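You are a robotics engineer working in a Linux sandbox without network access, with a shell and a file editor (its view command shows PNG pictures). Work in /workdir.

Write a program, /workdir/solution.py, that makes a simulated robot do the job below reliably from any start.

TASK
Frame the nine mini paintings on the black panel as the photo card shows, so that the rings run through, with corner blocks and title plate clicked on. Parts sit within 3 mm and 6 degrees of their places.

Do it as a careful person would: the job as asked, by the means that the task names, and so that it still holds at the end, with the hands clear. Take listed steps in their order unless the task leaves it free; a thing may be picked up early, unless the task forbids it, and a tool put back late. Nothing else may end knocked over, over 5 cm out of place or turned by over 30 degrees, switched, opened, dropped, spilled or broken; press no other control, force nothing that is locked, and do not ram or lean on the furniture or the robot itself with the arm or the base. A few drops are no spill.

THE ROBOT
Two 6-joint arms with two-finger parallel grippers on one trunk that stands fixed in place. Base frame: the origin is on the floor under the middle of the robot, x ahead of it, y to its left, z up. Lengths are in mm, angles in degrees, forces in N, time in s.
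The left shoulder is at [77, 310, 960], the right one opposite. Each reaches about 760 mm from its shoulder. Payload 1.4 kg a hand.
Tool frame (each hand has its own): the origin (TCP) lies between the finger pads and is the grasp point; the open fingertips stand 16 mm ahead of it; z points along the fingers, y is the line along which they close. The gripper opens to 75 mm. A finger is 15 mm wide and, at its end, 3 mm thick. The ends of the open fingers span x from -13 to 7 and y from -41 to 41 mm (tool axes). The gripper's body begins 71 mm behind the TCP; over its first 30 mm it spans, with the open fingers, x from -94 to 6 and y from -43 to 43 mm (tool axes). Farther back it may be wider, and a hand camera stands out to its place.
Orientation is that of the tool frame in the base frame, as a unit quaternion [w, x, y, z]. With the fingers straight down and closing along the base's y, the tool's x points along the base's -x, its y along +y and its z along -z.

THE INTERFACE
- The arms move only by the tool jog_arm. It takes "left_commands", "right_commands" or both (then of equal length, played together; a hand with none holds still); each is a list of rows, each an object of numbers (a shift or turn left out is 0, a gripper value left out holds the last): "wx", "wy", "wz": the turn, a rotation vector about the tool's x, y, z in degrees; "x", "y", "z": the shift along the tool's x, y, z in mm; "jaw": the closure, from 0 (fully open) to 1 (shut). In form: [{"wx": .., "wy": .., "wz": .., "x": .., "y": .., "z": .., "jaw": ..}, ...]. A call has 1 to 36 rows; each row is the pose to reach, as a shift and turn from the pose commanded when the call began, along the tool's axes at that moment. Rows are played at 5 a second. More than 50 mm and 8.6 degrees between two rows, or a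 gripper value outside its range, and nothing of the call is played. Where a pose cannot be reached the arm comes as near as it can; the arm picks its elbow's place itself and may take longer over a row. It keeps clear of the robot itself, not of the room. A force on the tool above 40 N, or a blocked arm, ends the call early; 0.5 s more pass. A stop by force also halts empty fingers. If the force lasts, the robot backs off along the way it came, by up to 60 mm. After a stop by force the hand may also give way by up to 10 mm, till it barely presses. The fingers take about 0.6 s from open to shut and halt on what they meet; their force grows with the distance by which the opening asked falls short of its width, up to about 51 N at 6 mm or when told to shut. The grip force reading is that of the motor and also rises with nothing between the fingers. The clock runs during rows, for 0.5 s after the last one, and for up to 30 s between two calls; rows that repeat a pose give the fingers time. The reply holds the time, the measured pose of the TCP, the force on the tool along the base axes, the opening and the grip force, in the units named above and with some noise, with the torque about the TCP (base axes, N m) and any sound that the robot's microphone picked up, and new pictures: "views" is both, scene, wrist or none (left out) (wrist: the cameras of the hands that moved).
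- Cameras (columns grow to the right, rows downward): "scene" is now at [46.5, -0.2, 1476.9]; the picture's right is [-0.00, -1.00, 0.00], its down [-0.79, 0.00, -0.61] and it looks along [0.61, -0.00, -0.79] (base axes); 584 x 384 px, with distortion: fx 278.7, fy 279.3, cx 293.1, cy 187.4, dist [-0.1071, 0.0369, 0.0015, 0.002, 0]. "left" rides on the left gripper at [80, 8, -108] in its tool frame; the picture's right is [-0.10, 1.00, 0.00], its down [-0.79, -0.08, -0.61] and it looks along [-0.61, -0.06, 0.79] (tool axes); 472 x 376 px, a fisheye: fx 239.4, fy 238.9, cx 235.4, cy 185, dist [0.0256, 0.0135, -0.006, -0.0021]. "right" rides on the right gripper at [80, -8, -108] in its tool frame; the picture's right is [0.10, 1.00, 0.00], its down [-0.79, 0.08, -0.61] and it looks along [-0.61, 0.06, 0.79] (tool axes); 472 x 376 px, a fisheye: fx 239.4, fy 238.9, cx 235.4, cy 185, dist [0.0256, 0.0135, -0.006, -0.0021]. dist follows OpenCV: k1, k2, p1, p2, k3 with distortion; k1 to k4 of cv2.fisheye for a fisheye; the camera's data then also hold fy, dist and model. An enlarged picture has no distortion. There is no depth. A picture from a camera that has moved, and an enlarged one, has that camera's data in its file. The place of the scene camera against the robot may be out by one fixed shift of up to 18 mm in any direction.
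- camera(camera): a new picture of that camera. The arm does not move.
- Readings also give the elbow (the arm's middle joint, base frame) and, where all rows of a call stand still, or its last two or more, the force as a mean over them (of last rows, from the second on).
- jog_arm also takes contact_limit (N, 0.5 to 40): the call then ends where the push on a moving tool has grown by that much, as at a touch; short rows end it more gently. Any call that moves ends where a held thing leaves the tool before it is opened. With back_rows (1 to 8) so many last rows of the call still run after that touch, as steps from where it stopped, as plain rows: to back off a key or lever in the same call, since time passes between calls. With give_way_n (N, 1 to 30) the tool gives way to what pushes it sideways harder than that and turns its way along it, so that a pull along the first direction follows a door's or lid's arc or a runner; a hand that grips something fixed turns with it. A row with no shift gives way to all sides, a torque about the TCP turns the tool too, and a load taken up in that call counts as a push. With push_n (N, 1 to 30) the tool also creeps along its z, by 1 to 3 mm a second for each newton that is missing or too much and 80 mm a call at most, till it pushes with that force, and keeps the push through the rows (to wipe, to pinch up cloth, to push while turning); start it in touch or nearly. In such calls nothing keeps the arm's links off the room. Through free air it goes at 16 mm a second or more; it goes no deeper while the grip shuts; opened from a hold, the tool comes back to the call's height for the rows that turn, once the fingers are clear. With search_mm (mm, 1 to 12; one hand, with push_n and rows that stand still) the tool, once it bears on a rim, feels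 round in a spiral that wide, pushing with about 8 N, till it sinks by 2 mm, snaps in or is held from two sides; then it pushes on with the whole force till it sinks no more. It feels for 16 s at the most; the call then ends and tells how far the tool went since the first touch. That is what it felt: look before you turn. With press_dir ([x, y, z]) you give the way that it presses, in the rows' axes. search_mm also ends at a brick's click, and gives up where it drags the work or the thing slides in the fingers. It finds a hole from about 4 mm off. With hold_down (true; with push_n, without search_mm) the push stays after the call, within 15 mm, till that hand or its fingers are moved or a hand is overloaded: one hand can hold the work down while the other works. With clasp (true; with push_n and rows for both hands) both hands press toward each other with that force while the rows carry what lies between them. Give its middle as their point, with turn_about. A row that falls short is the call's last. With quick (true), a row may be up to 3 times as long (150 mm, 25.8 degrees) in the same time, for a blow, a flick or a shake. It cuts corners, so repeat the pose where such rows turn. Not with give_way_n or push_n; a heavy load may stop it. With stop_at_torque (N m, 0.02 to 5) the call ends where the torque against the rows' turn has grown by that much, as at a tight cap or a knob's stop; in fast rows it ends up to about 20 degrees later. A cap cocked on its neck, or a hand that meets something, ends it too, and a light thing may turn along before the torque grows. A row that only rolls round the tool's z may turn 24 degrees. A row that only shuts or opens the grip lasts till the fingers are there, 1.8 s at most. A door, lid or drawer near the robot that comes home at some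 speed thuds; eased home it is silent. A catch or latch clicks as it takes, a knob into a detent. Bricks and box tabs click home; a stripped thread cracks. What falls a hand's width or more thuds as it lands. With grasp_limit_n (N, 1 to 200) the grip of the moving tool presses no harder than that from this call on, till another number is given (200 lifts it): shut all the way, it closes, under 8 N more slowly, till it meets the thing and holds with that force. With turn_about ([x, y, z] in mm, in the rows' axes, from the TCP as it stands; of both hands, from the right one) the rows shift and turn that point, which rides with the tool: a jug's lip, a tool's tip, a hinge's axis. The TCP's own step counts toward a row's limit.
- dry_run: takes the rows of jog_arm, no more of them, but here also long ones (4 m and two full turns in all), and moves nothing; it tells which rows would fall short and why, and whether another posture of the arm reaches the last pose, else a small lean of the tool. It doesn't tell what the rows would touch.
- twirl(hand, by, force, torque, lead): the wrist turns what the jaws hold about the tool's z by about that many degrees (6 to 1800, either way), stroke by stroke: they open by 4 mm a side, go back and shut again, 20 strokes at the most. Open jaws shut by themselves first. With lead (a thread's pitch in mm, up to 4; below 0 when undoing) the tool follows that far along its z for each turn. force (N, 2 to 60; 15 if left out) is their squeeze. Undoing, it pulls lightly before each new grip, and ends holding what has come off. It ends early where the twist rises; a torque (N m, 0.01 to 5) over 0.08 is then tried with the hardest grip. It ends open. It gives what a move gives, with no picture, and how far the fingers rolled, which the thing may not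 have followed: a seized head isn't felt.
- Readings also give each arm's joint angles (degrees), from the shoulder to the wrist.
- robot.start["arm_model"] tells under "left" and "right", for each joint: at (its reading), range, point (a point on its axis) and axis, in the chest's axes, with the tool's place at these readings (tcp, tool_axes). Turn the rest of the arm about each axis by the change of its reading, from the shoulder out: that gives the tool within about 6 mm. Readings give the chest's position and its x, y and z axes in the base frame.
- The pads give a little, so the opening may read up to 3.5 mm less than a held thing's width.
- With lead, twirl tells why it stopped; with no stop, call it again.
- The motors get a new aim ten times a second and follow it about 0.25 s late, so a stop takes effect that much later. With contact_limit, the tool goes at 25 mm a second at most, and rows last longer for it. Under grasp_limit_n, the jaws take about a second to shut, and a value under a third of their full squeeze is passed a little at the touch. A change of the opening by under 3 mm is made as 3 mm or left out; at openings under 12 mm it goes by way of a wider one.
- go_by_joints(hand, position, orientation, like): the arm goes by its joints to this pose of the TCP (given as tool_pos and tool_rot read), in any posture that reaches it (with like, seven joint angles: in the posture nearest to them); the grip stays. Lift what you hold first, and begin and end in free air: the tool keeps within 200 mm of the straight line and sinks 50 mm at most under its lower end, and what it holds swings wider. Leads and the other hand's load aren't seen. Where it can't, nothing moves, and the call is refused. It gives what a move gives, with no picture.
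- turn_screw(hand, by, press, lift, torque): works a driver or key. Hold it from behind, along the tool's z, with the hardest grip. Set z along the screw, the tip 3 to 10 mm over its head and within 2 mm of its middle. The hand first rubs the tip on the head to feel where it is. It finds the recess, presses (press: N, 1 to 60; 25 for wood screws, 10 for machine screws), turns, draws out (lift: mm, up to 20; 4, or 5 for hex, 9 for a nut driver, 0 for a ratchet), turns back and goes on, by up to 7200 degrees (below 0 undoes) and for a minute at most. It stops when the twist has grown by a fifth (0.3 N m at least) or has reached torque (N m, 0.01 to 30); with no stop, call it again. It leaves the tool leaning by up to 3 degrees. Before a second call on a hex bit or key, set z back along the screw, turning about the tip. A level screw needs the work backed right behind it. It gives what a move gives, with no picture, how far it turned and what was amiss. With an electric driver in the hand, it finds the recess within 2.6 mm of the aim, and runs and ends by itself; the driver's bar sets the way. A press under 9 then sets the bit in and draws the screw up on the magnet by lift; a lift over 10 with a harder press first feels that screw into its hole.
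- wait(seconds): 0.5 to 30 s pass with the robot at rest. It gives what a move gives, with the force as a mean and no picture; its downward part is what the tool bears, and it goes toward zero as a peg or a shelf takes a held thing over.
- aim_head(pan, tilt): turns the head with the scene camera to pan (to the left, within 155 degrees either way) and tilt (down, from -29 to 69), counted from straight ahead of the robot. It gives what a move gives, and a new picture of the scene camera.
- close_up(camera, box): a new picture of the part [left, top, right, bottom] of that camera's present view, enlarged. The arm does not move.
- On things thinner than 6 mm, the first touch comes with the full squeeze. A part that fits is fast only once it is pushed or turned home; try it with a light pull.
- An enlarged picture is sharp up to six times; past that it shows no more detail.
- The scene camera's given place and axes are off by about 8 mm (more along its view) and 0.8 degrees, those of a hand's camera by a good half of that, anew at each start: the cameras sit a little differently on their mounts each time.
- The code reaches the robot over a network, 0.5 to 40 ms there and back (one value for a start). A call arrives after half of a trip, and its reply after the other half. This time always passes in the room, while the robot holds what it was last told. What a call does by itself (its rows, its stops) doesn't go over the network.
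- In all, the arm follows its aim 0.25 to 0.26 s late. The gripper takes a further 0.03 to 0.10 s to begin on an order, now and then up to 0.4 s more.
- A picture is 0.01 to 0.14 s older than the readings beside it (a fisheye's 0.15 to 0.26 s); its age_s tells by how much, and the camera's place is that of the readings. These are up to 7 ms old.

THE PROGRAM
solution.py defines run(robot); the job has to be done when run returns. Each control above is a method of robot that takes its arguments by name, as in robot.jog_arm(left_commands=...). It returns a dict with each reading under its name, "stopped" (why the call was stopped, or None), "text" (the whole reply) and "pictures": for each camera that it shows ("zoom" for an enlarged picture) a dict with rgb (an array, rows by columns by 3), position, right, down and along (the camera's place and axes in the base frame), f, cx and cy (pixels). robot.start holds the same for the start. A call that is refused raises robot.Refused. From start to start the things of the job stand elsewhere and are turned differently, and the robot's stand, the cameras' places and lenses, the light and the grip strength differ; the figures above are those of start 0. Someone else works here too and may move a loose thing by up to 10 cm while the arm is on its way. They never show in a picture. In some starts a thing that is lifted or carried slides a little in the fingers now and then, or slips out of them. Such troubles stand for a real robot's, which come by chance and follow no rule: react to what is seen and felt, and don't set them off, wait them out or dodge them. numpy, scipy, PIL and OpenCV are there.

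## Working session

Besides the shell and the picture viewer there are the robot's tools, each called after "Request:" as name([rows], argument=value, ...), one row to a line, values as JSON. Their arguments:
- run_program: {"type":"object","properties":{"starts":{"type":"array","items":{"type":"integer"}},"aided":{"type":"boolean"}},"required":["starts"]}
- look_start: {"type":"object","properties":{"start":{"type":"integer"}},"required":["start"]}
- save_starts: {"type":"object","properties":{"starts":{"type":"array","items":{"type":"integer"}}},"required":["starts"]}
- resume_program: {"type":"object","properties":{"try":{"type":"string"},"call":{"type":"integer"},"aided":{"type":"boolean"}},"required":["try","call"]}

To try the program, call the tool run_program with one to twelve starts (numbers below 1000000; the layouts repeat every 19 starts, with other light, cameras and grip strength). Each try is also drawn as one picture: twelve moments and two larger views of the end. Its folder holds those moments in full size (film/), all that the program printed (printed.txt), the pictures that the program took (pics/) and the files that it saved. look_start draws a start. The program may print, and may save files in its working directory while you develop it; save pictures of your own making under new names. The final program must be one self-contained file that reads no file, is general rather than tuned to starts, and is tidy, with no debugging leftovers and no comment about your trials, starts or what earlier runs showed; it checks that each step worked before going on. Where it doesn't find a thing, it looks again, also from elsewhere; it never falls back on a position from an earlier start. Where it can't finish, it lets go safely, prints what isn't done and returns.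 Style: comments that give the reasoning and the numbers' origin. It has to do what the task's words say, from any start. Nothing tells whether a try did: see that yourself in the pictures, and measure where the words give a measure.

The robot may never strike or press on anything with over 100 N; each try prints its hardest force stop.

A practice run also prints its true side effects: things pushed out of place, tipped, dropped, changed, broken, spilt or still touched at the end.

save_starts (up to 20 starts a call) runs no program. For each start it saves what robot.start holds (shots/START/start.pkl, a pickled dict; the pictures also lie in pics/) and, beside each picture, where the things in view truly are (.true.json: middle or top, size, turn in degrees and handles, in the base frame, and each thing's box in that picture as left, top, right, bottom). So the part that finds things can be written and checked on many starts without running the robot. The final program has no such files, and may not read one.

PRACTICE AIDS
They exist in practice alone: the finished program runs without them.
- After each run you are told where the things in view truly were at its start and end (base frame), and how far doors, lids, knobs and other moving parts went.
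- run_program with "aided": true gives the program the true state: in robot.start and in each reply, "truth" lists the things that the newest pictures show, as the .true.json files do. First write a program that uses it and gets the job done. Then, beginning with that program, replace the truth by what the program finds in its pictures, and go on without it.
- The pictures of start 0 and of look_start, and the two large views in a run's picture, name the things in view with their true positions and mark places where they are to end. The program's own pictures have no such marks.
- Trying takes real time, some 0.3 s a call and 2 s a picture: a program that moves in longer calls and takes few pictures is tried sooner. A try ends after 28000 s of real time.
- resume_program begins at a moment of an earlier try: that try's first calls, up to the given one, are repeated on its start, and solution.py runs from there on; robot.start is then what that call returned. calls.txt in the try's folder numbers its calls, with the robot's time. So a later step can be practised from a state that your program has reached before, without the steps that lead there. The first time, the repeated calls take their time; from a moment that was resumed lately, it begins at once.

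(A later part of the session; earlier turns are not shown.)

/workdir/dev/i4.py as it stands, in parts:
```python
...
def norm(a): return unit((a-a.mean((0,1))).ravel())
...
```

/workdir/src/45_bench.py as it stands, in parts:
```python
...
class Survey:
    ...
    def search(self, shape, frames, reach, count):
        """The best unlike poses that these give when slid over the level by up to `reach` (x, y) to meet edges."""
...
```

View /workdir/view/a.jpg

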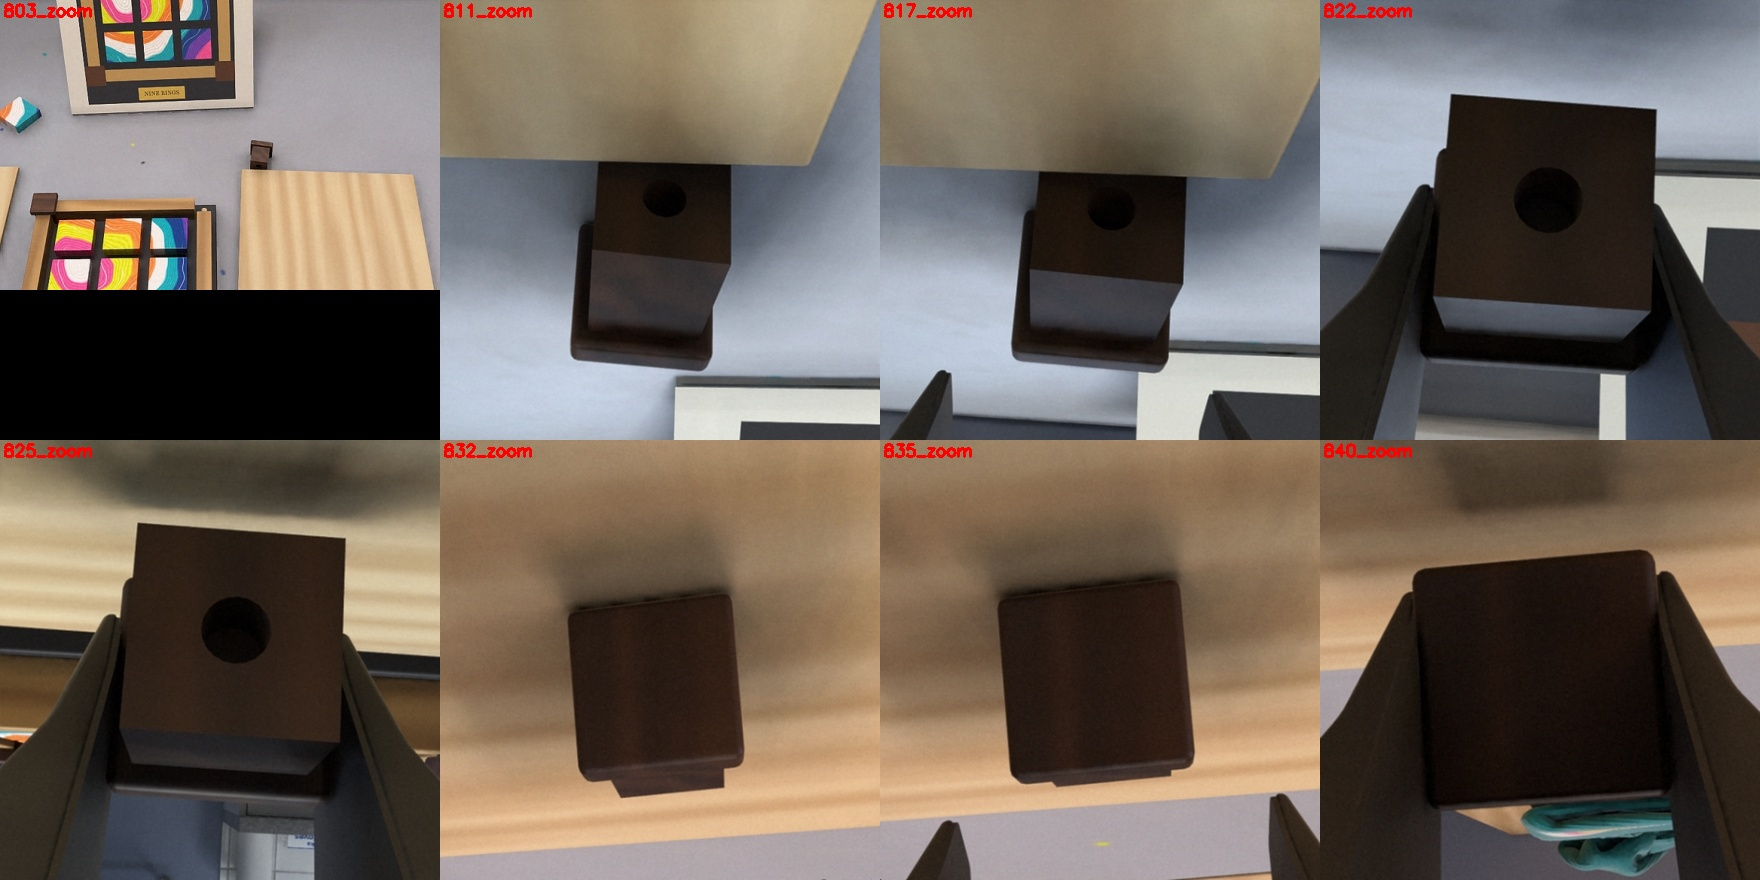

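```bash
cd /workdir && cat src/50_plan.py
```

```text
# ----------------------------------------------------------------------------
# Planning: which hand takes a part how, and where it has to be set down on
# the way. Costs are in rough units of risk; a fresh grip costs REGRIP.
# ----------------------------------------------------------------------------

REGRIP = 4.0
HOVER = 40.0            # a hand has to reach this far above each grip, too
LEANS = np.arange(-40, 56, 5)
CORNER_DROP = 4.0       # a corner block is let go this high, as the fingertips come down on the rails


class Grasp:
    """A tool pose in a thing's frame. A lean above zero lowers the camera."""

    def __init__(self, frame, width, lean, cost=0.0, fit_to_seat=True):
        self.frame, self.width, self.lean, self.cost, self.fit_to_seat = frame, width, lean, cost, fit_to_seat


def pinch(height, depth, floor, lean):
    """The tool with its tips `depth` past a point on the z axis, but no lower than `floor`."""
    sin, cos = abs(math.sin(math.radians(lean))), math.cos(math.radians(lean))
    half = (FINGER_FRONT - FINGER[-1][1]) / 2
    if cos > 0.3:
        depth = min(depth, (height - floor - half * sin) / cos)
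    return shift(z=height) @ turn(y=180 - lean) @ shift(half - FINGER_FRONT, 0, depth - FINGER_TIP)


def all_grasps():
    """Grips across the middle for exact work, and off the middle for things at the end of the reach."""
    grasps = {kind: [] for kind in KINDS}
    for lean in LEANS:
        for yaw, (offset, floor, cost) in itertools.product((0, 90, 180, 270), ((0, 4, 0), (0, 9, 2), (-16, 4, 2))):
            frame = turn(z=yaw) @ shift(offset) @ pinch(9.5, 7, floor, lean)
            grasps[PAINTING].append(Grasp(frame, 50, lean, cost, offset == 0))
            if floor == 4:  # for one that lies face down
                grasps[PAINTING].append(Grasp(PAINTING.flip @ frame, 50, lean, cost, False))
        for yaw, offset in itertools.product((0, 180), (0, -26, 26)):
            frame = turn(z=yaw) @ shift(offset) @ pinch(7.5, 5, 2.5, lean)
            grasps[PLATE].append(Grasp(frame, 22, lean, abs(offset) / 12, offset == 0))
        # 25 mm off the middle of a rail, its near end comes into the camera's view.
        for yaw, offset in itertools.product((0, 180), (-80, -55, -25, 15, 55, 80)):
            frame = turn(z=yaw) @ shift(offset) @ pinch(19, 6, 10, lean)
            cost = abs(offset + 25) / 50 + (offset / 60) ** 2
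            grasps[RAIL].append(Grasp(frame, 20, lean, cost))
            if abs(lean) <= 30 and lean % 10 == 0:  # for a rail on its side, or upside down
                along = turn(z=yaw) @ shift(offset)
                sideways = shift(z=13) @ turn(x=-90) @ along @ pinch(6, 4, 0.5, lean)
                grasps[RAIL] += [Grasp(sideways, 26, lean, cost, False),
                                 Grasp(turn(x=180) @ along @ pinch(-4, 5, -10, lean), 20, lean, cost, False)]
    for lean, yaw in itertools.product(range(-50, 51, 10), (0, 180)):  # for a painting on its edge
        edge = shift(z=8) @ turn(x=-90) @ turn(z=yaw)
        grasps[PAINTING] += [Grasp(edge @ turn(z=90) @ pinch(height, 5, -20, lean), 50, lean, 0, False)
                             for height in (0, 17)]
        grasps[PAINTING].append(Grasp(edge @ pinch(19, 4, 0, lean), 16, lean, 1.5, False))
    for lean, yaw in itertools.product(range(-175, 181, 5), (0, 90, 180, 270)):
        if lean % 10 == 0 or abs(lean) < 60:
            grasps[CORNER].append(Grasp(turn(z=yaw) @ pinch(30.75, 9, 0, lean), 34, lean, 0, False))
        if -15 <= lean <= 35:  # the camera sees the stem, and the tips stay high enough over the rails
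            grasps[CORNER].append(Grasp(turn(z=yaw) @ pinch(30.75, 9, 22.5, lean), 34, lean, 0.1))
        if 30 <= lean < 60:
            grasps[CORNER].append(Grasp(turn(z=yaw) @ shift(-10) @ pinch(30.75, 9, 0, lean), 34, lean, 1.5, False))
    return grasps


GRASPS = all_grasps()


@functools.lru_cache(maxsize=None)
def hand_points(opening):
    """The fingers' ends, whose place is well known, and the rest of the hand."""
    points = gripper_points(opening)
    return points[points[:, 2] > -30], points[points[:, 2] <= -30]


def clear_of(terrain, tools, opening, margin):
    """Whether the hand can come down to these poses. Its body needs more room than its tips."""
    tips, body = (transform(tools, points) for points in hand_points(round(opening)))
    return (terrain.gap(tips, margin) > 0) & (terrain.gap(body, 3 + 3 * margin) > 4 * margin)


def crowding(terrain, tools, width):
    """Nothing where 8 mm are free beside each finger, too much where there are not even 3."""
    return np.where(clear_of(terrain, tools, width + 6, 1), 1.2 * ~clear_of(terrain, tools, width + 16, 3), np.inf)


def angles_to(tools, other):
    return np.degrees(np.arccos(np.clip(((tools[..., :3, :3] * other[:3, :3]).sum(axis=(-1, -2)) - 1) / 2, -1, 1)))


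def strain(arm, tools):
    """The cost of these poses for an arm: near its limits it cannot correct its aim."""
    read = shift(*-arm.errors[10:13]) @ tools
    room = np.minimum(Posture(arm.base, read).room, Posture(arm.base, shift(z=HOVER) @ read).room + 2)
    lean = np.degrees(np.arccos(np.clip(-tools[..., 2, 2], -1, 1)))
    costs = np.where(room < 3, np.inf, np.maximum(14 - room, 0) ** 2 / 40 + (lean / 30) ** 2)
    for failure in arm.failures:  # what has failed is not the first choice again
        near = np.linalg.norm(tools[..., :2, 3] - failure[:2, 3], axis=-1) < 25
        costs = costs + near * (0.7 + 1.5 * (angles_to(tools, failure) < 15))
    return costs


def grasp_costs(arms, terrain, frame, grasps):
    """The cost of each grasp on a thing at this pose, one row for each arm."""
    tools = frame @ np.array([grasp.frame for grasp in grasps])
    costs = np.array([strain(arm, tools) for arm in arms])
    widths = np.array([grasp.width for grasp in grasps])
    for width in set(widths):
        some = np.flatnonzero((widths == width) & (costs < np.inf).any(axis=0))
        costs[:, some] += crowding(terrain, tools[some], width)
    return costs


class Step:
    """One pick and put, or one nudge. The goal is given in the panel's frame if it is a seat."""

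    def __init__(self, cost, part, arm=None, grasp=None, goal=None, seat=None, rest=None, push=None):
        self.cost, self.part, self.arm, self.grasp = cost, part, arm, grasp
        self.goal, self.seat, self.rest, self.push = goal, seat, rest, push


class Spots:
    """Level places with room around them, and the ways to set one part down there."""

    def __init__(self, arms, bench, part, kept_free):
        kind, self.arms, self.grasps = part.kind, arms, GRASPS[part.kind]
        self.terrain, taken = bench.terrain(part), Terrain(bench.things(part) + kept_free, bench.level)
        places = table_grid(0, 35).reshape(-1, 3)
        places = places[bench.within(places, 45) & (places[:, 0] < 640)]
        self.held, self.rest, risks = [], [], []
        drops = kind.drops[:1] if part.is_upright() else kind.drops
        for (held, rest), yaw in itertools.product(drops, range(0, 360, 30)):
            room = 0 if np.allclose(held, rest) else 2.5  # for the finger under a part that is to tip over
            held, rest = (self.grounded(kind, turn(z=yaw) @ frame) for frame in (held, rest))
            points = places[:, None] + transform(held, kind.skin[::3])
            level = taken.at(points, -6).min(axis=1)
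            fine = ((taken.at(points, 9).max(axis=1) < level + 0.5) & (level < bench.level + BOARD_THICKNESS + 0.5)
                    & bench.within(points, 12).all(axis=1))
            for (x, y, _), z in zip(places[fine], level[fine]):
                self.held.append(shift(x, y, z + room) @ held)
                self.rest.append(shift(x, y, z) @ rest)
                # Tipping over is less sure than setting down, and by the edge a slip ends on the floor.
                risks.append(REGRIP * (2 if room else 1) + max(110 - bench.from_edge(self.rest[-1][:3, 3]), 0) / 30)
        self.risks = np.float32(risks)
        self.put, self.take = (self.rough_costs(frames) for frames in (self.held, self.rest))
        self.checked = set()

    @staticmethod
    def grounded(kind, frame):
        frame = frame @ shift(*-kind.middle)
        return shift(z=-transform(frame, kind.skin)[:, 2].min()) @ frame

    def rough_costs(self, frames):
        """Costs by place, arm and grasp, with only the table top in the way."""
        grips = np.array([grasp.frame for grasp in self.grasps])
        bodies = np.array([transform(grasp.frame, hand_points(grasp.width + 6)[1]) for grasp in self.grasps])
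        costs = np.full((len(frames), len(self.arms), len(grips)), np.inf, np.float32)
        for tilt, indices in itertools.groupby(range(len(frames)), lambda index: tuple(frames[index][2, :3].round(3))):
            some, able = np.array(list(indices)), np.flatnonzero((bodies @ tilt).min(axis=1) > -20)
            for chunk in np.array_split(some, 1 + len(some) // 400):
                tools = np.array([frames[index] for index in chunk])[:, None] @ grips[able]
                for row, arm in enumerate(self.arms):
                    costs[chunk[:, None], row, able] = strain(arm, tools)
        return costs

    def check(self, index):
        """Puts the true costs of a place in for its rough ones. Tells whether that was done before."""
        if index in self.checked:
            return True
        self.checked.add(index)
        self.put[index], self.take[index] = (grasp_costs(self.arms, self.terrain, frames[index], self.grasps)
                                             for frames in (self.held, self.rest))
        return False

    def route(self, first, last, stops):
        """The cheapest way with this many stops: its cost, and its first arm, grasp and place.

        `first` and `last` hold the costs of taking the part and of seating it, by arm and
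        grasp. Without `last` the way ends at its last stop.
        """
        own = np.array([grasp.cost for grasp in self.grasps], np.float32)
        while self.held:
            ahead, choices = last, []
            for _ in range(stops):
                takes = self.take + own + (0 if ahead is None else np.float32(ahead))
                takes = takes.reshape(len(takes), -1)
                onward = self.put + (takes.min(axis=1) + self.risks)[:, None, None]
                ahead = onward.min(axis=0)
                choices.append((onward.argmin(axis=0), takes.argmin(axis=1)))
            total = first + ahead
            grip, places = total.argmin(), []
            if total.min() == np.inf:
                break
            for place_for, grip_for in reversed(choices):
                places.append(place_for.flat[grip])
                grip = grip_for[places[-1]]
            if all([self.check(place) for place in places]):
                return (total.min(), *np.unravel_index(total.argmin(), total.shape), places[0])
        return np.inf, 0, 0, None


class Nudge:
    """A stroke of the shut fingers that moves a part along the table. With a pivot it swings the part."""

    PRESS = 10.0    # sent this much too low, the leaning hand presses with about 3 N

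    def __init__(self, tools, way, press, pivot, cost):
        self.tools, self.way, self.press, self.pivot, self.cost = np.array(tools), way, press, pivot, cost
        self.lever = None if pivot is None else np.cross(self.tools[0, :3] @ (0, 0, FINGER_TIP, 1) - pivot, way)[2]
        self.longest = 120 if pivot is None else int(min(120, 0.8 * abs(self.lever)))

    def motion(self, distance):
        if self.pivot is None:
            return shift(*self.way * distance)
        return turn_about((0, 0, math.degrees(distance / self.lever)), self.pivot)


def nudges(part, bearing, terrain):
    """The strokes for fingers that lean along this bearing.

    Rolled a quarter turn, the camera is clear of the table at any lean, and the hand
    reaches 60 mm farther than it can grip. It draws a part by pressing on its far top
    edge, which also keeps it from toppling; on a flat top the fingers' smooth backs
    only slide. A long part is swung by drawing or pushing one of its ends.
    """
    ahead, aside, _ = rotation((0, 0, bearing)).T
    points, middle = transform(part.pose, part.kind.skin), part.middle()
    across = (points - middle) @ aside
    lengthy = part.kind in (RAIL, PLATE) and np.ptp(across) > 0.8 * part.kind.size[0]
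    for share in (0, -0.42, 0.42, -0.25, 0.25) if lengthy else [0]:
        line = share * np.ptp(across)
        under = points[np.abs(across - line) < 8]
        under = under + np.outer(line - (under - middle) @ aside, aside)
        near = under[(under @ ahead).argmin()]
        pivot = points[(across * share).argmin()] if share else None
        hooks, short_hooks, pokes = [], [], []
        for lean, roll in itertools.product(range(20, 66, 5), (-90, 90)):
            axes = turn(z=bearing) @ turn(y=180 - lean)

            def placed(point, thickness, back):
                return shift(*point) @ axes @ shift(-thickness, 0, back - FINGER_TIP) @ turn(z=roll)

            # A finger is 2.9 mm thick at its tip and tapers by 9 degrees, so 4.2 mm at 8 mm behind it.
            if lean >= 40:
                edge = under[(under @ (axes @ turn(y=-9))[:3, 0]).argmin()]
                hooks.append(placed(edge, 4.2, 8))
                short_hooks.append(placed(edge, 3.4, 3))
            pokes.append(placed((*(near - 10 * ahead)[:2], terrain.at(near) + 2.5), 2.9, 0))
        if abs(share) != 0.25:
            yield Nudge(hooks, -ahead, Nudge.PRESS, pivot, 0)
            yield Nudge(short_hooks, -ahead, Nudge.PRESS, pivot, 3)
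        if part.kind is not CORNER:
            yield Nudge(pokes, ahead, 0, pivot, 1)


class Planner:
    """The next step for the bench as it stands."""

    def __init__(self, bench, arms, sweep=None):
        self.bench, self.arms, self.kept_free = bench, arms, [(sweep, np.eye(4))] if sweep else []
        self.seatings = {}
        # Seats are judged with the frame finished, so that the order of the work blocks none.
        beside = [(part.shape, part.pose) for part in bench.lying() if not bench.on_panel(part)]
        seated = [(kind.shape, bench.panel @ seat) for kind in KINDS for seat in kind.seats]
        self.finished = Terrain(bench.fixtures() + beside + seated, bench.level)

    def takings(self, part):
        """The costs of taking a part, by arm and grasp. One that is held has only the grip that it has."""
        grasps = GRASPS[part.kind]
        if part.grip:
            return np.array([[0 if (arm, grasp) == part.grip else np.inf for grasp in grasps] for arm in self.arms])
        return grasp_costs(self.arms, self.bench.terrain(part), part.pose, grasps) + [grasp.cost for grasp in grasps]

    def seating(self, kind, seat):
        """The ways in which a part fits this seat: (costs by arm and grasp, seat, pose)."""
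        if (kind, seat) not in self.seatings:
            grasps, lift = GRASPS[kind], shift(z=CORNER_DROP if kind is CORNER else 0)
            # The lower the camera, the flatter it sees the seat.
            extra = [(grasp.lean / (20 if grasp.lean > 0 else 35)) ** 2 if grasp.fit_to_seat and -25 <= grasp.lean <= 35
                     else np.inf for grasp in grasps]
            frames = [kind.seats[seat] @ turn(z=yaw) for yaw in range(0, 360, kind.same)]
            self.seatings[kind, seat] = [
                (grasp_costs(self.arms, self.finished, lift @ self.bench.panel @ frame, grasps) + extra, seat, frame)
                for frame in frames]
        return self.seatings[kind, seat]

    def endings(self, part, seats):
        return [way for seat in seats for way in self.seating(part.kind, seat)]

    def direct(self, part, seats):
        """The best way to bring a part to one of these seats with one grip."""
        first, best = self.takings(part), Step(np.inf, part)
        for last, seat, frame in self.endings(part, seats):
            total = first + last
            if total.min() < best.cost:
                arm, grasp = np.unravel_index(total.argmin(), total.shape)
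                best = Step(total.min(), part, self.arms[arm], GRASPS[part.kind][grasp], frame, seat)
        return best

    def staged(self, part, seats=()):
        """The first step of the best way by places on the table: to one of these seats, or only aside."""
        first, best, aside = self.takings(part), Step(np.inf, part), not seats
        last = None if aside else np.min([costs for costs, _, _ in self.endings(part, seats)], axis=0)
        if first.min() < np.inf and (aside or last.min() < np.inf):
            spots = Spots(self.arms, self.bench, part, self.kept_free)
            for stops in (1,) if aside else (1, 2, 3):
                if first.min() + stops * REGRIP < best.cost:
                    cost, arm, grasp, place = spots.route(first, last, stops)
                    if cost < best.cost:
                        best = Step(cost, part, self.arms[arm], GRASPS[part.kind][grasp],
                                    spots.held[place], rest=spots.rest[place])
        return best

    def awkwardness(self, part, terrain, frame):
        """The cost of the best grip on a part at this pose. Where there is none, it grows with the reach that lacks."""
        grasps = GRASPS[part.kind]
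        costs = grasp_costs(self.arms, terrain, frame, grasps) + [grasp.cost for grasp in grasps]
        tools = frame @ np.array([grasp.frame for grasp in grasps])
        room = max(Posture(arm.base, tools[tools[:, 2, 2] < -0.75]).room.max() for arm in self.arms)
        return min(costs.min(), 15 + max(3 - room, 0) / 2)

    def nudged(self, part):
        """The best way to move a part along the table to where it can be gripped, or nearer to that."""
        terrain, points = self.bench.terrain(part), transform(part.pose, part.kind.skin)
        best, now = Step(np.inf, part), self.awkwardness(part, terrain, part.pose)
        ground = terrain.at(points).max() + 1
        for nudge in (nudge for bearing in range(-120, 121, 6) for nudge in nudges(part, bearing, terrain)):
            costs = np.array([strain(arm, nudge.tools) for arm in self.arms])
            for distance in range(0, nudge.longest + 1, 10):
                tools, motion = shift(*nudge.way * distance) @ nudge.tools, nudge.motion(distance)
                able = clear_of(terrain, tools, 0, 1) & np.isfinite([strain(arm, tools) for arm in self.arms])
                costs, moved = np.where(able, costs, np.inf), transform(motion, points)
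                if (costs.min() >= best.cost or terrain.at(moved, min(distance // 10, 3)).max() > ground
                        or self.bench.from_edge(moved).min() < 20):
                    break
                then = self.awkwardness(part, terrain, motion @ part.pose)
                cost = costs.min() + nudge.cost + then + distance / 60
                if then < now - 1 and cost < best.cost:
                    arm, index = np.unravel_index(costs.argmin(), costs.shape)
                    best = Step(cost, part, self.arms[arm], Grasp(inverse(part.pose) @ nudge.tools[index], 0, 0),
                                rest=motion @ part.pose, push=(nudge.way * distance, nudge.press))
        return best

    def next_step(self, parts, seats_for, aside=False, limit=np.inf):
        """The cheapest pick and put for one of these parts, or None. The easy ones go first and make room."""
        for step in sorted((self.direct(part, seats_for(part)) for part in parts), key=lambda step: step.cost):
            seats = seats_for(step.part)
            if step.cost > REGRIP + 1 and (seats or aside):
                step = min(step, self.staged(step.part, () if aside else seats), key=lambda step: step.cost)
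            if step.cost < limit:
                return step
        return None

    def next_nudge(self, parts):
        step = min(map(self.nudged, parts), key=lambda step: step.cost, default=None)
        return step if step and step.cost < np.inf else None
```

```bash
cd /workdir && grep -c "the panel is not where" runs/*/printed.txt | grep -v ':0'; echo; grep -c "does not slide" runs/*/printed.txt | grep -v ':0'; echo; for r in runs/0[23]*; do [ -f $r/trace.txt ] && grep -E "survey|SLIDE" $r/trace.txt | python3 -c "
import sys,re,numpy as np
prev=None;slid=False
for l in sys.stdin:
    if 'SLIDE' in l: slid=True; continue
    m=re.search(r'panel \[(.*?)\] (\S+)',l)
    if not m: continue
    p=np.array([float(v) for v in m.group(1).split()]);a=float(m.group(2))
    if prev is not None and not slid and (np.linalg.norm(p-prev[0])>6 or abs(a-prev[1])>1.5): print('$r',l.split()[0],np.round(p-prev[0]),round(a-prev[1],1))
    prev=(p,a);slid=False
"; done
```

```text
runs/017_start46/printed.txt:5
runs/032_start66/printed.txt:1
runs/032_start70/printed.txt:63
runs/040_start100/printed.txt:1
runs/040_start102/printed.txt:9
runs/041_start112/printed.txt:1

runs/041_start104/printed.txt:1
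runs/041_start112/printed.txt:1
```

```bash
cd /workdir && cp solution.py dev/solution_041.py && cat > solution.py <<'P'
def run(robot):
    s = robot.start
    print({k: v for k, v in s.items() if k.startswith(('left_t', 'left_w', 'clock', 'stopped', 'heard'))})
    r = robot.camera(camera='scene')
    for t in r['truth']:
        if 'panel' in str(t) or 'corner' in str(t):
            print(t)
P
```

```text
(no output)
```

Request:
resume_program(try="041_start112", call=786, aided=true)

```text
start 112: the program ran to its end; ended at 965 s after 1 calls; force stops 0; side effects: np corner is still touched; picture: runs/042_start112/film.png
truly, at the start (base frame, mm): backing panel middle [568.0, 140.0, 754.0], turned -90.0 degrees; mini painting middle [331.0, 439.0, 755.0], turned 147.0 degrees; mini painting middle [689.0, 546.0, 748.0], turned -5.0 degrees; mini painting middle [345.0, 592.0, 754.0], turned 83.0 degrees; mini painting middle [446.0, 618.0, 748.0], turned -20.0 degrees; mini painting middle [599.0, 322.0, 757.0], turned -110.0 degrees; mini painting middle [585.0, 624.0, 748.0], turned -9.0 degrees; mini painting middle [449.0, 334.0, 757.0], turned 47.0 degrees; mini painting middle [752.0, 339.0, 748.0], turned -38.0 degrees; mini painting middle [512.0, 447.0, 757.0], turned 93.0 degrees; frame rail middle [419.0, -27.0, 762.0], turned 171.0 degrees; frame rail middle [522.0, -88.0, 762.0], turned -3.0 degrees; frame rail middle [520.0, -138.0, 762.0], turned -3.0 degrees; frame rail middle [518.0, -188.0, 762.0], turned -3.0 degrees; corner block middle [396.0, -346.0, 757.0], turned 73.0 degrees; corner block middle [679.0, -33.0, 755.0], turned 174.0 degrees
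truly, at the end (base frame, mm): backing panel middle [420.0, 141.0, 754.0], turned -89.0 degrees; mini painting middle [499.0, 207.0, 768.0], turned -89.0 degrees; mini painting middle [501.0, 79.0, 768.0], turned -89.0 degrees; mini painting middle [435.0, 205.0, 768.0], turned -89.0 degrees; mini painting middle [437.0, 142.0, 768.0], turned -89.0 degrees; mini painting middle [438.0, 77.0, 768.0], turned -89.0 degrees; mini painting middle [371.0, 205.0, 768.0], turned -89.0 degrees; mini painting middle [752.0, 339.0, 748.0], turned -38.0 degrees; mini painting middle [374.0, 77.0, 768.0], turned -89.0 degrees; frame rail middle [326.0, 140.0, 765.0], turned 91.0 degrees; frame rail middle [435.0, 253.0, 765.0], turned 1.0 degrees; frame rail middle [547.0, 143.0, 765.0], turned -89.0 degrees; frame rail middle [438.0, 30.0, 765.0], turned 1.0 degrees; corner block middle [327.0, 29.0, 770.0], turned -179.0 degrees; corner block middle [435.0, -153.0, 780.0], turned -88.0 degrees; corner block middle [545.0, 254.0, 770.0], turned 91.0 degrees
{'stopped': None, 'clock': 965.3, 'left_tool_pos': [441.2, -133.4, 780.5], 'left_tool_rot': [0.236, 0.659, 0.671, -0.244], 'left_wrist_force': [-0.3, -0.5, -0.6]}
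{'name': 'backing panel', 'centre': [420.0, 141.0, 754.0], 'size': [256.0, 288.0, 28.0], 'yaw': -89.0, 'tilt': 0, 'foot_top_z': [740.0, 768.0]}
{'name': 'corner block', 'centre': [327.0, 29.0, 770.0], 'size': [34.0, 34.0, 35.0], 'yaw': -179.0, 'tilt': 0, 'foot_top_z': [752.0, 787.0]}
{'name': 'corner block', 'centre': [435.0, -153.0, 780.0], 'size': [34.0, 34.0, 35.0], 'yaw': -88.0, 'tilt': 81, 'foot_top_z': [761.0, 800.0]}
```

Request:
resume_program(try="041_start112", call=787, aided=true)

```text
start 112: the program ran to its end; ended at 973 s after 1 calls; force stops 0; side effects: np corner is still touched; picture: runs/043_start112/film.png
truly, at the start (base frame, mm): backing panel middle [568.0, 140.0, 754.0], turned -90.0 degrees; mini painting middle [331.0, 439.0, 755.0], turned 147.0 degrees; mini painting middle [689.0, 546.0, 748.0], turned -5.0 degrees; mini painting middle [345.0, 592.0, 754.0], turned 83.0 degrees; mini painting middle [446.0, 618.0, 748.0], turned -20.0 degrees; mini painting middle [599.0, 322.0, 757.0], turned -110.0 degrees; mini painting middle [585.0, 624.0, 748.0], turned -9.0 degrees; mini painting middle [449.0, 334.0, 757.0], turned 47.0 degrees; mini painting middle [752.0, 339.0, 748.0], turned -38.0 degrees; mini painting middle [512.0, 447.0, 757.0], turned 93.0 degrees; frame rail middle [419.0, -27.0, 762.0], turned 171.0 degrees; frame rail middle [522.0, -88.0, 762.0], turned -3.0 degrees; frame rail middle [520.0, -138.0, 762.0], turned -3.0 degrees; frame rail middle [518.0, -188.0, 762.0], turned -3.0 degrees; corner block middle [396.0, -346.0, 757.0], turned 73.0 degrees; corner block middle [679.0, -33.0, 755.0], turned 174.0 degrees
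truly, at the end (base frame, mm): backing panel middle [420.0, 141.0, 754.0], turned -89.0 degrees; mini painting middle [499.0, 207.0, 768.0], turned -89.0 degrees; mini painting middle [501.0, 142.0, 768.0], turned -89.0 degrees; mini painting middle [501.0, 79.0, 768.0], turned -89.0 degrees; mini painting middle [435.0, 205.0, 768.0], turned -89.0 degrees; mini painting middle [437.0, 142.0, 768.0], turned -89.0 degrees; mini painting middle [438.0, 77.0, 768.0], turned -89.0 degrees; mini painting middle [371.0, 205.0, 768.0], turned -89.0 degrees; mini painting middle [752.0, 339.0, 748.0], turned -38.0 degrees; mini painting middle [374.0, 77.0, 768.0], turned -89.0 degrees; frame rail middle [326.0, 140.0, 765.0], turned 91.0 degrees; frame rail middle [435.0, 253.0, 765.0], turned 1.0 degrees; frame rail middle [547.0, 143.0, 765.0], turned -89.0 degrees; frame rail middle [438.0, 30.0, 765.0], turned 1.0 degrees; corner block middle [327.0, 29.0, 770.0], turned -179.0 degrees; corner block middle [437.0, 370.0, 780.0], turned 90.0 degrees
{'stopped': None, 'clock': 972.6, 'left_tool_pos': [437.6, 365.7, 802.2], 'left_tool_rot': [-0.256, -0.659, 0.669, -0.229], 'left_wrist_force': [-0.2, -0.1, 0.5]}
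{'name': 'backing panel', 'centre': [420.0, 141.0, 754.0], 'size': [256.0, 288.0, 28.0], 'yaw': -89.0, 'tilt': 0, 'foot_top_z': [740.0, 768.0]}
{'name': 'corner block', 'centre': [327.0, 29.0, 770.0], 'size': [34.0, 34.0, 35.0], 'yaw': -179.0, 'tilt': 0, 'foot_top_z': [752.0, 787.0]}
{'name': 'corner block', 'centre': [437.0, 370.0, 780.0], 'size': [34.0, 34.0, 35.0], 'yaw': 90.0, 'tilt': 3, 'foot_top_z': [762.0, 799.0]}
```

Request:
resume_program(try="041_start112", call=792, aided=true)

```text
start 112: the program ran to its end; ended at 978 s after 1 calls; force stops 0; side effects: none; picture: runs/044_start112/film.png
truly, at the start (base frame, mm): backing panel middle [568.0, 140.0, 754.0], turned -90.0 degrees; mini painting middle [331.0, 439.0, 755.0], turned 147.0 degrees; mini painting middle [689.0, 546.0, 748.0], turned -5.0 degrees; mini painting middle [345.0, 592.0, 754.0], turned 83.0 degrees; mini painting middle [446.0, 618.0, 748.0], turned -20.0 degrees; mini painting middle [599.0, 322.0, 757.0], turned -110.0 degrees; mini painting middle [585.0, 624.0, 748.0], turned -9.0 degrees; mini painting middle [449.0, 334.0, 757.0], turned 47.0 degrees; mini painting middle [752.0, 339.0, 748.0], turned -38.0 degrees; mini painting middle [512.0, 447.0, 757.0], turned 93.0 degrees; frame rail middle [419.0, -27.0, 762.0], turned 171.0 degrees; frame rail middle [522.0, -88.0, 762.0], turned -3.0 degrees; frame rail middle [520.0, -138.0, 762.0], turned -3.0 degrees; frame rail middle [518.0, -188.0, 762.0], turned -3.0 degrees; corner block middle [396.0, -346.0, 757.0], turned 73.0 degrees; corner block middle [679.0, -33.0, 755.0], turned 174.0 degrees
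truly, at the end (base frame, mm): backing panel middle [420.0, 141.0, 754.0], turned -89.0 degrees; mini painting middle [499.0, 207.0, 768.0], turned -89.0 degrees; mini painting middle [501.0, 142.0, 768.0], turned -89.0 degrees; mini painting middle [501.0, 79.0, 768.0], turned -89.0 degrees; mini painting middle [435.0, 205.0, 768.0], turned -89.0 degrees; mini painting middle [437.0, 142.0, 768.0], turned -89.0 degrees; mini painting middle [438.0, 77.0, 768.0], turned -89.0 degrees; mini painting middle [371.0, 205.0, 768.0], turned -89.0 degrees; mini painting middle [752.0, 339.0, 748.0], turned -38.0 degrees; mini painting middle [374.0, 77.0, 768.0], turned -89.0 degrees; frame rail middle [326.0, 140.0, 765.0], turned 91.0 degrees; frame rail middle [435.0, 253.0, 765.0], turned 1.0 degrees; frame rail middle [547.0, 143.0, 765.0], turned -89.0 degrees; frame rail middle [438.0, 30.0, 765.0], turned 1.0 degrees; corner block middle [327.0, 29.0, 770.0], turned -179.0 degrees; corner block middle [437.0, 370.0, 766.0], turned 90.0 degrees
{'stopped': None, 'clock': 978.2, 'left_tool_pos': [438.2, 362.9, 805.3], 'left_tool_rot': [-0.263, -0.662, 0.663, -0.232], 'left_wrist_force': [0.1, 0.1, -0.1]}
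{'name': 'backing panel', 'centre': [420.0, 141.0, 754.0], 'size': [256.0, 288.0, 28.0], 'yaw': -89.0, 'tilt': 0, 'foot_top_z': [740.0, 768.0]}
{'name': 'corner block', 'centre': [327.0, 29.0, 770.0], 'size': [34.0, 34.0, 35.0], 'yaw': -179.0, 'tilt': 0, 'foot_top_z': [752.0, 787.0]}
{'name': 'corner block', 'centre': [437.0, 370.0, 766.0], 'size': [34.0, 34.0, 35.0], 'yaw': 90.0, 'tilt': 0, 'foot_top_z': [749.0, 784.0]}
```

Request:
resume_program(try="041_start112", call=793, aided=true)

```text
start 112: the program ran to its end; ended at 980 s after 1 calls; force stops 0; side effects: none; picture: runs/045_start112/film.png
truly, at the start (base frame, mm): backing panel middle [568.0, 140.0, 754.0], turned -90.0 degrees; mini painting middle [331.0, 439.0, 755.0], turned 147.0 degrees; mini painting middle [689.0, 546.0, 748.0], turned -5.0 degrees; mini painting middle [345.0, 592.0, 754.0], turned 83.0 degrees; mini painting middle [446.0, 618.0, 748.0], turned -20.0 degrees; mini painting middle [599.0, 322.0, 757.0], turned -110.0 degrees; mini painting middle [585.0, 624.0, 748.0], turned -9.0 degrees; mini painting middle [449.0, 334.0, 757.0], turned 47.0 degrees; mini painting middle [752.0, 339.0, 748.0], turned -38.0 degrees; mini painting middle [512.0, 447.0, 757.0], turned 93.0 degrees; frame rail middle [419.0, -27.0, 762.0], turned 171.0 degrees; frame rail middle [522.0, -88.0, 762.0], turned -3.0 degrees; frame rail middle [520.0, -138.0, 762.0], turned -3.0 degrees; frame rail middle [518.0, -188.0, 762.0], turned -3.0 degrees; corner block middle [396.0, -346.0, 757.0], turned 73.0 degrees; corner block middle [679.0, -33.0, 755.0], turned 174.0 degrees
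truly, at the end (base frame, mm): backing panel middle [420.0, 141.0, 754.0], turned -89.0 degrees; mini painting middle [499.0, 207.0, 768.0], turned -89.0 degrees; mini painting middle [501.0, 142.0, 768.0], turned -89.0 degrees; mini painting middle [501.0, 79.0, 768.0], turned -89.0 degrees; mini painting middle [435.0, 205.0, 768.0], turned -89.0 degrees; mini painting middle [437.0, 142.0, 768.0], turned -89.0 degrees; mini painting middle [438.0, 77.0, 768.0], turned -89.0 degrees; mini painting middle [371.0, 205.0, 768.0], turned -89.0 degrees; mini painting middle [752.0, 339.0, 748.0], turned -38.0 degrees; mini painting middle [374.0, 77.0, 768.0], turned -89.0 degrees; frame rail middle [326.0, 140.0, 765.0], turned 91.0 degrees; frame rail middle [435.0, 253.0, 765.0], turned 1.0 degrees; frame rail middle [547.0, 143.0, 765.0], turned -89.0 degrees; frame rail middle [438.0, 30.0, 765.0], turned 1.0 degrees; corner block middle [327.0, 29.0, 770.0], turned -179.0 degrees; corner block middle [437.0, 370.0, 766.0], turned 90.0 degrees
{'stopped': None, 'clock': 980.2, 'left_tool_pos': [436.6, 367.4, 820.7], 'left_tool_rot': [-0.111, -0.695, 0.706, -0.081], 'left_wrist_force': [0.3, 0.2, 0.4]}
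{'name': 'backing panel', 'centre': [420.0, 141.0, 754.0], 'size': [256.0, 288.0, 28.0], 'yaw': -89.0, 'tilt': 0, 'foot_top_z': [740.0, 768.0]}
{'name': 'corner block', 'centre': [327.0, 29.0, 770.0], 'size': [34.0, 34.0, 35.0], 'yaw': -179.0, 'tilt': 0, 'foot_top_z': [752.0, 787.0]}
{'name': 'corner block', 'centre': [437.0, 370.0, 766.0], 'size': [34.0, 34.0, 35.0], 'yaw': 90.0, 'tilt': 0, 'foot_top_z': [749.0, 784.0]}
```

Request:
resume_program(try="041_start112", call=803, aided=true)

```text
start 112: the program ran to its end; ended at 989 s after 1 calls; force stops 0; side effects: np corner is still touched; picture: runs/046_start112/film.png
truly, at the start (base frame, mm): backing panel middle [568.0, 140.0, 754.0], turned -90.0 degrees; mini painting middle [331.0, 439.0, 755.0], turned 147.0 degrees; mini painting middle [689.0, 546.0, 748.0], turned -5.0 degrees; mini painting middle [345.0, 592.0, 754.0], turned 83.0 degrees; mini painting middle [446.0, 618.0, 748.0], turned -20.0 degrees; mini painting middle [599.0, 322.0, 757.0], turned -110.0 degrees; mini painting middle [585.0, 624.0, 748.0], turned -9.0 degrees; mini painting middle [449.0, 334.0, 757.0], turned 47.0 degrees; mini painting middle [752.0, 339.0, 748.0], turned -38.0 degrees; mini painting middle [512.0, 447.0, 757.0], turned 93.0 degrees; frame rail middle [419.0, -27.0, 762.0], turned 171.0 degrees; frame rail middle [522.0, -88.0, 762.0], turned -3.0 degrees; frame rail middle [520.0, -138.0, 762.0], turned -3.0 degrees; frame rail middle [518.0, -188.0, 762.0], turned -3.0 degrees; corner block middle [396.0, -346.0, 757.0], turned 73.0 degrees; corner block middle [679.0, -33.0, 755.0], turned 174.0 degrees
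truly, at the end (base frame, mm): backing panel middle [420.0, 141.0, 754.0], turned -89.0 degrees; mini painting middle [499.0, 207.0, 768.0], turned -89.0 degrees; mini painting middle [501.0, 142.0, 768.0], turned -89.0 degrees; mini painting middle [501.0, 79.0, 768.0], turned -89.0 degrees; mini painting middle [435.0, 205.0, 768.0], turned -89.0 degrees; mini painting middle [437.0, 142.0, 768.0], turned -89.0 degrees; mini painting middle [438.0, 77.0, 768.0], turned -89.0 degrees; mini painting middle [371.0, 205.0, 768.0], turned -89.0 degrees; mini painting middle [752.0, 339.0, 748.0], turned -38.0 degrees; mini painting middle [374.0, 77.0, 768.0], turned -89.0 degrees; frame rail middle [326.0, 140.0, 765.0], turned 91.0 degrees; frame rail middle [435.0, 253.0, 765.0], turned 1.0 degrees; frame rail middle [547.0, 143.0, 765.0], turned -89.0 degrees; frame rail middle [438.0, 30.0, 765.0], turned 1.0 degrees; corner block middle [327.0, 29.0, 770.0], turned -179.0 degrees; corner block middle [438.0, 370.0, 783.0], turned 90.0 degrees
{'stopped': None, 'clock': 989.2, 'left_tool_pos': [436.2, 366.2, 804.0], 'left_tool_rot': [-0.117, -0.697, 0.703, -0.079], 'left_wrist_force': [-0.2, -0.4, -0.5]}
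{'name': 'backing panel', 'centre': [420.0, 141.0, 754.0], 'size': [256.0, 288.0, 28.0], 'yaw': -89.0, 'tilt': 0, 'foot_top_z': [740.0, 768.0]}
{'name': 'corner block', 'centre': [327.0, 29.0, 770.0], 'size': [34.0, 34.0, 35.0], 'yaw': -179.0, 'tilt': 0, 'foot_top_z': [752.0, 787.0]}
{'name': 'corner block', 'centre': [438.0, 370.0, 783.0], 'size': [34.0, 34.0, 35.0], 'yaw': 90.0, 'tilt': 0, 'foot_top_z': [765.0, 801.0]}
```

Request:
resume_program(try="041_start112", call=804, aided=true)

```text
start 112: the program ran to its end; ended at 993 s after 1 calls; force stops 0; side effects: np corner is still touched; picture: runs/047_start112/film.png
truly, at the start (base frame, mm): backing panel middle [568.0, 140.0, 754.0], turned -90.0 degrees; mini painting middle [331.0, 439.0, 755.0], turned 147.0 degrees; mini painting middle [689.0, 546.0, 748.0], turned -5.0 degrees; mini painting middle [345.0, 592.0, 754.0], turned 83.0 degrees; mini painting middle [446.0, 618.0, 748.0], turned -20.0 degrees; mini painting middle [599.0, 322.0, 757.0], turned -110.0 degrees; mini painting middle [585.0, 624.0, 748.0], turned -9.0 degrees; mini painting middle [449.0, 334.0, 757.0], turned 47.0 degrees; mini painting middle [752.0, 339.0, 748.0], turned -38.0 degrees; mini painting middle [512.0, 447.0, 757.0], turned 93.0 degrees; frame rail middle [419.0, -27.0, 762.0], turned 171.0 degrees; frame rail middle [522.0, -88.0, 762.0], turned -3.0 degrees; frame rail middle [520.0, -138.0, 762.0], turned -3.0 degrees; frame rail middle [518.0, -188.0, 762.0], turned -3.0 degrees; corner block middle [396.0, -346.0, 757.0], turned 73.0 degrees; corner block middle [679.0, -33.0, 755.0], turned 174.0 degrees
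truly, at the end (base frame, mm): backing panel middle [420.0, 141.0, 754.0], turned -89.0 degrees; mini painting middle [499.0, 207.0, 768.0], turned -89.0 degrees; mini painting middle [501.0, 142.0, 768.0], turned -89.0 degrees; mini painting middle [501.0, 79.0, 768.0], turned -89.0 degrees; mini painting middle [435.0, 205.0, 768.0], turned -89.0 degrees; mini painting middle [437.0, 142.0, 768.0], turned -89.0 degrees; mini painting middle [438.0, 77.0, 768.0], turned -89.0 degrees; mini painting middle [371.0, 205.0, 768.0], turned -89.0 degrees; mini painting middle [752.0, 339.0, 748.0], turned -38.0 degrees; mini painting middle [374.0, 77.0, 768.0], turned -89.0 degrees; frame rail middle [326.0, 140.0, 765.0], turned 91.0 degrees; frame rail middle [435.0, 253.0, 765.0], turned 1.0 degrees; frame rail middle [547.0, 143.0, 765.0], turned -89.0 degrees; frame rail middle [438.0, 30.0, 765.0], turned 1.0 degrees; corner block middle [327.0, 29.0, 770.0], turned -179.0 degrees; corner block middle [567.0, 25.0, 846.0], turned 91.0 degrees
{'stopped': None, 'clock': 993.3, 'left_tool_pos': [547.0, 35.0, 832.4], 'left_tool_rot': [0.102, 0.706, -0.698, 0.061], 'left_wrist_force': [1.4, -0.7, -0.5]}
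{'name': 'backing panel', 'centre': [420.0, 141.0, 754.0], 'size': [256.0, 288.0, 28.0], 'yaw': -89.0, 'tilt': 0, 'foot_top_z': [740.0, 768.0]}
{'name': 'corner block', 'centre': [327.0, 29.0, 770.0], 'size': [34.0, 34.0, 35.0], 'yaw': -179.0, 'tilt': 0, 'foot_top_z': [752.0, 787.0]}
{'name': 'corner block', 'centre': [567.0, 25.0, 845.0], 'size': [34.0, 34.0, 35.0], 'yaw': 91.0, 'tilt': 4, 'foot_top_z': [826.0, 864.0]}
```

Request:
resume_program(try="041_start112", call=805, aided=true)

```text
start 112: the program ran to its end; ended at 994 s after 1 calls; force stops 0; side effects: np corner is still touched; picture: runs/048_start112/film.png
truly, at the start (base frame, mm): backing panel middle [568.0, 140.0, 754.0], turned -90.0 degrees; mini painting middle [331.0, 439.0, 755.0], turned 147.0 degrees; mini painting middle [689.0, 546.0, 748.0], turned -5.0 degrees; mini painting middle [345.0, 592.0, 754.0], turned 83.0 degrees; mini painting middle [446.0, 618.0, 748.0], turned -20.0 degrees; mini painting middle [599.0, 322.0, 757.0], turned -110.0 degrees; mini painting middle [585.0, 624.0, 748.0], turned -9.0 degrees; mini painting middle [449.0, 334.0, 757.0], turned 47.0 degrees; mini painting middle [752.0, 339.0, 748.0], turned -38.0 degrees; mini painting middle [512.0, 447.0, 757.0], turned 93.0 degrees; frame rail middle [419.0, -27.0, 762.0], turned 171.0 degrees; frame rail middle [522.0, -88.0, 762.0], turned -3.0 degrees; frame rail middle [520.0, -138.0, 762.0], turned -3.0 degrees; frame rail middle [518.0, -188.0, 762.0], turned -3.0 degrees; corner block middle [396.0, -346.0, 757.0], turned 73.0 degrees; corner block middle [679.0, -33.0, 755.0], turned 174.0 degrees
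truly, at the end (base frame, mm): backing panel middle [420.0, 141.0, 754.0], turned -89.0 degrees; mini painting middle [499.0, 207.0, 768.0], turned -89.0 degrees; mini painting middle [501.0, 142.0, 768.0], turned -89.0 degrees; mini painting middle [501.0, 79.0, 768.0], turned -89.0 degrees; mini painting middle [435.0, 205.0, 768.0], turned -89.0 degrees; mini painting middle [437.0, 142.0, 768.0], turned -89.0 degrees; mini painting middle [438.0, 77.0, 768.0], turned -89.0 degrees; mini painting middle [371.0, 205.0, 768.0], turned -89.0 degrees; mini painting middle [752.0, 339.0, 748.0], turned -38.0 degrees; mini painting middle [374.0, 77.0, 768.0], turned -89.0 degrees; frame rail middle [326.0, 140.0, 765.0], turned 91.0 degrees; frame rail middle [435.0, 253.0, 765.0], turned 1.0 degrees; frame rail middle [547.0, 143.0, 765.0], turned -89.0 degrees; frame rail middle [438.0, 30.0, 765.0], turned 1.0 degrees; corner block middle [327.0, 29.0, 770.0], turned -179.0 degrees; corner block middle [569.0, 24.0, 852.0], turned 91.0 degrees
{'stopped': None, 'clock': 994.3, 'left_tool_pos': [550.2, 33.8, 836.3], 'left_tool_rot': [0.098, 0.705, -0.699, 0.07], 'left_wrist_force': [1.2, -0.6, -0.6]}
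{'name': 'backing panel', 'centre': [420.0, 141.0, 754.0], 'size': [256.0, 288.0, 28.0], 'yaw': -89.0, 'tilt': 0, 'foot_top_z': [740.0, 768.0]}
{'name': 'corner block', 'centre': [327.0, 29.0, 770.0], 'size': [34.0, 34.0, 35.0], 'yaw': -179.0, 'tilt': 0, 'foot_top_z': [752.0, 787.0]}
{'name': 'corner block', 'centre': [570.0, 24.0, 853.0], 'size': [34.0, 34.0, 35.0], 'yaw': 91.0, 'tilt': 6, 'foot_top_z': [833.0, 872.0]}
```

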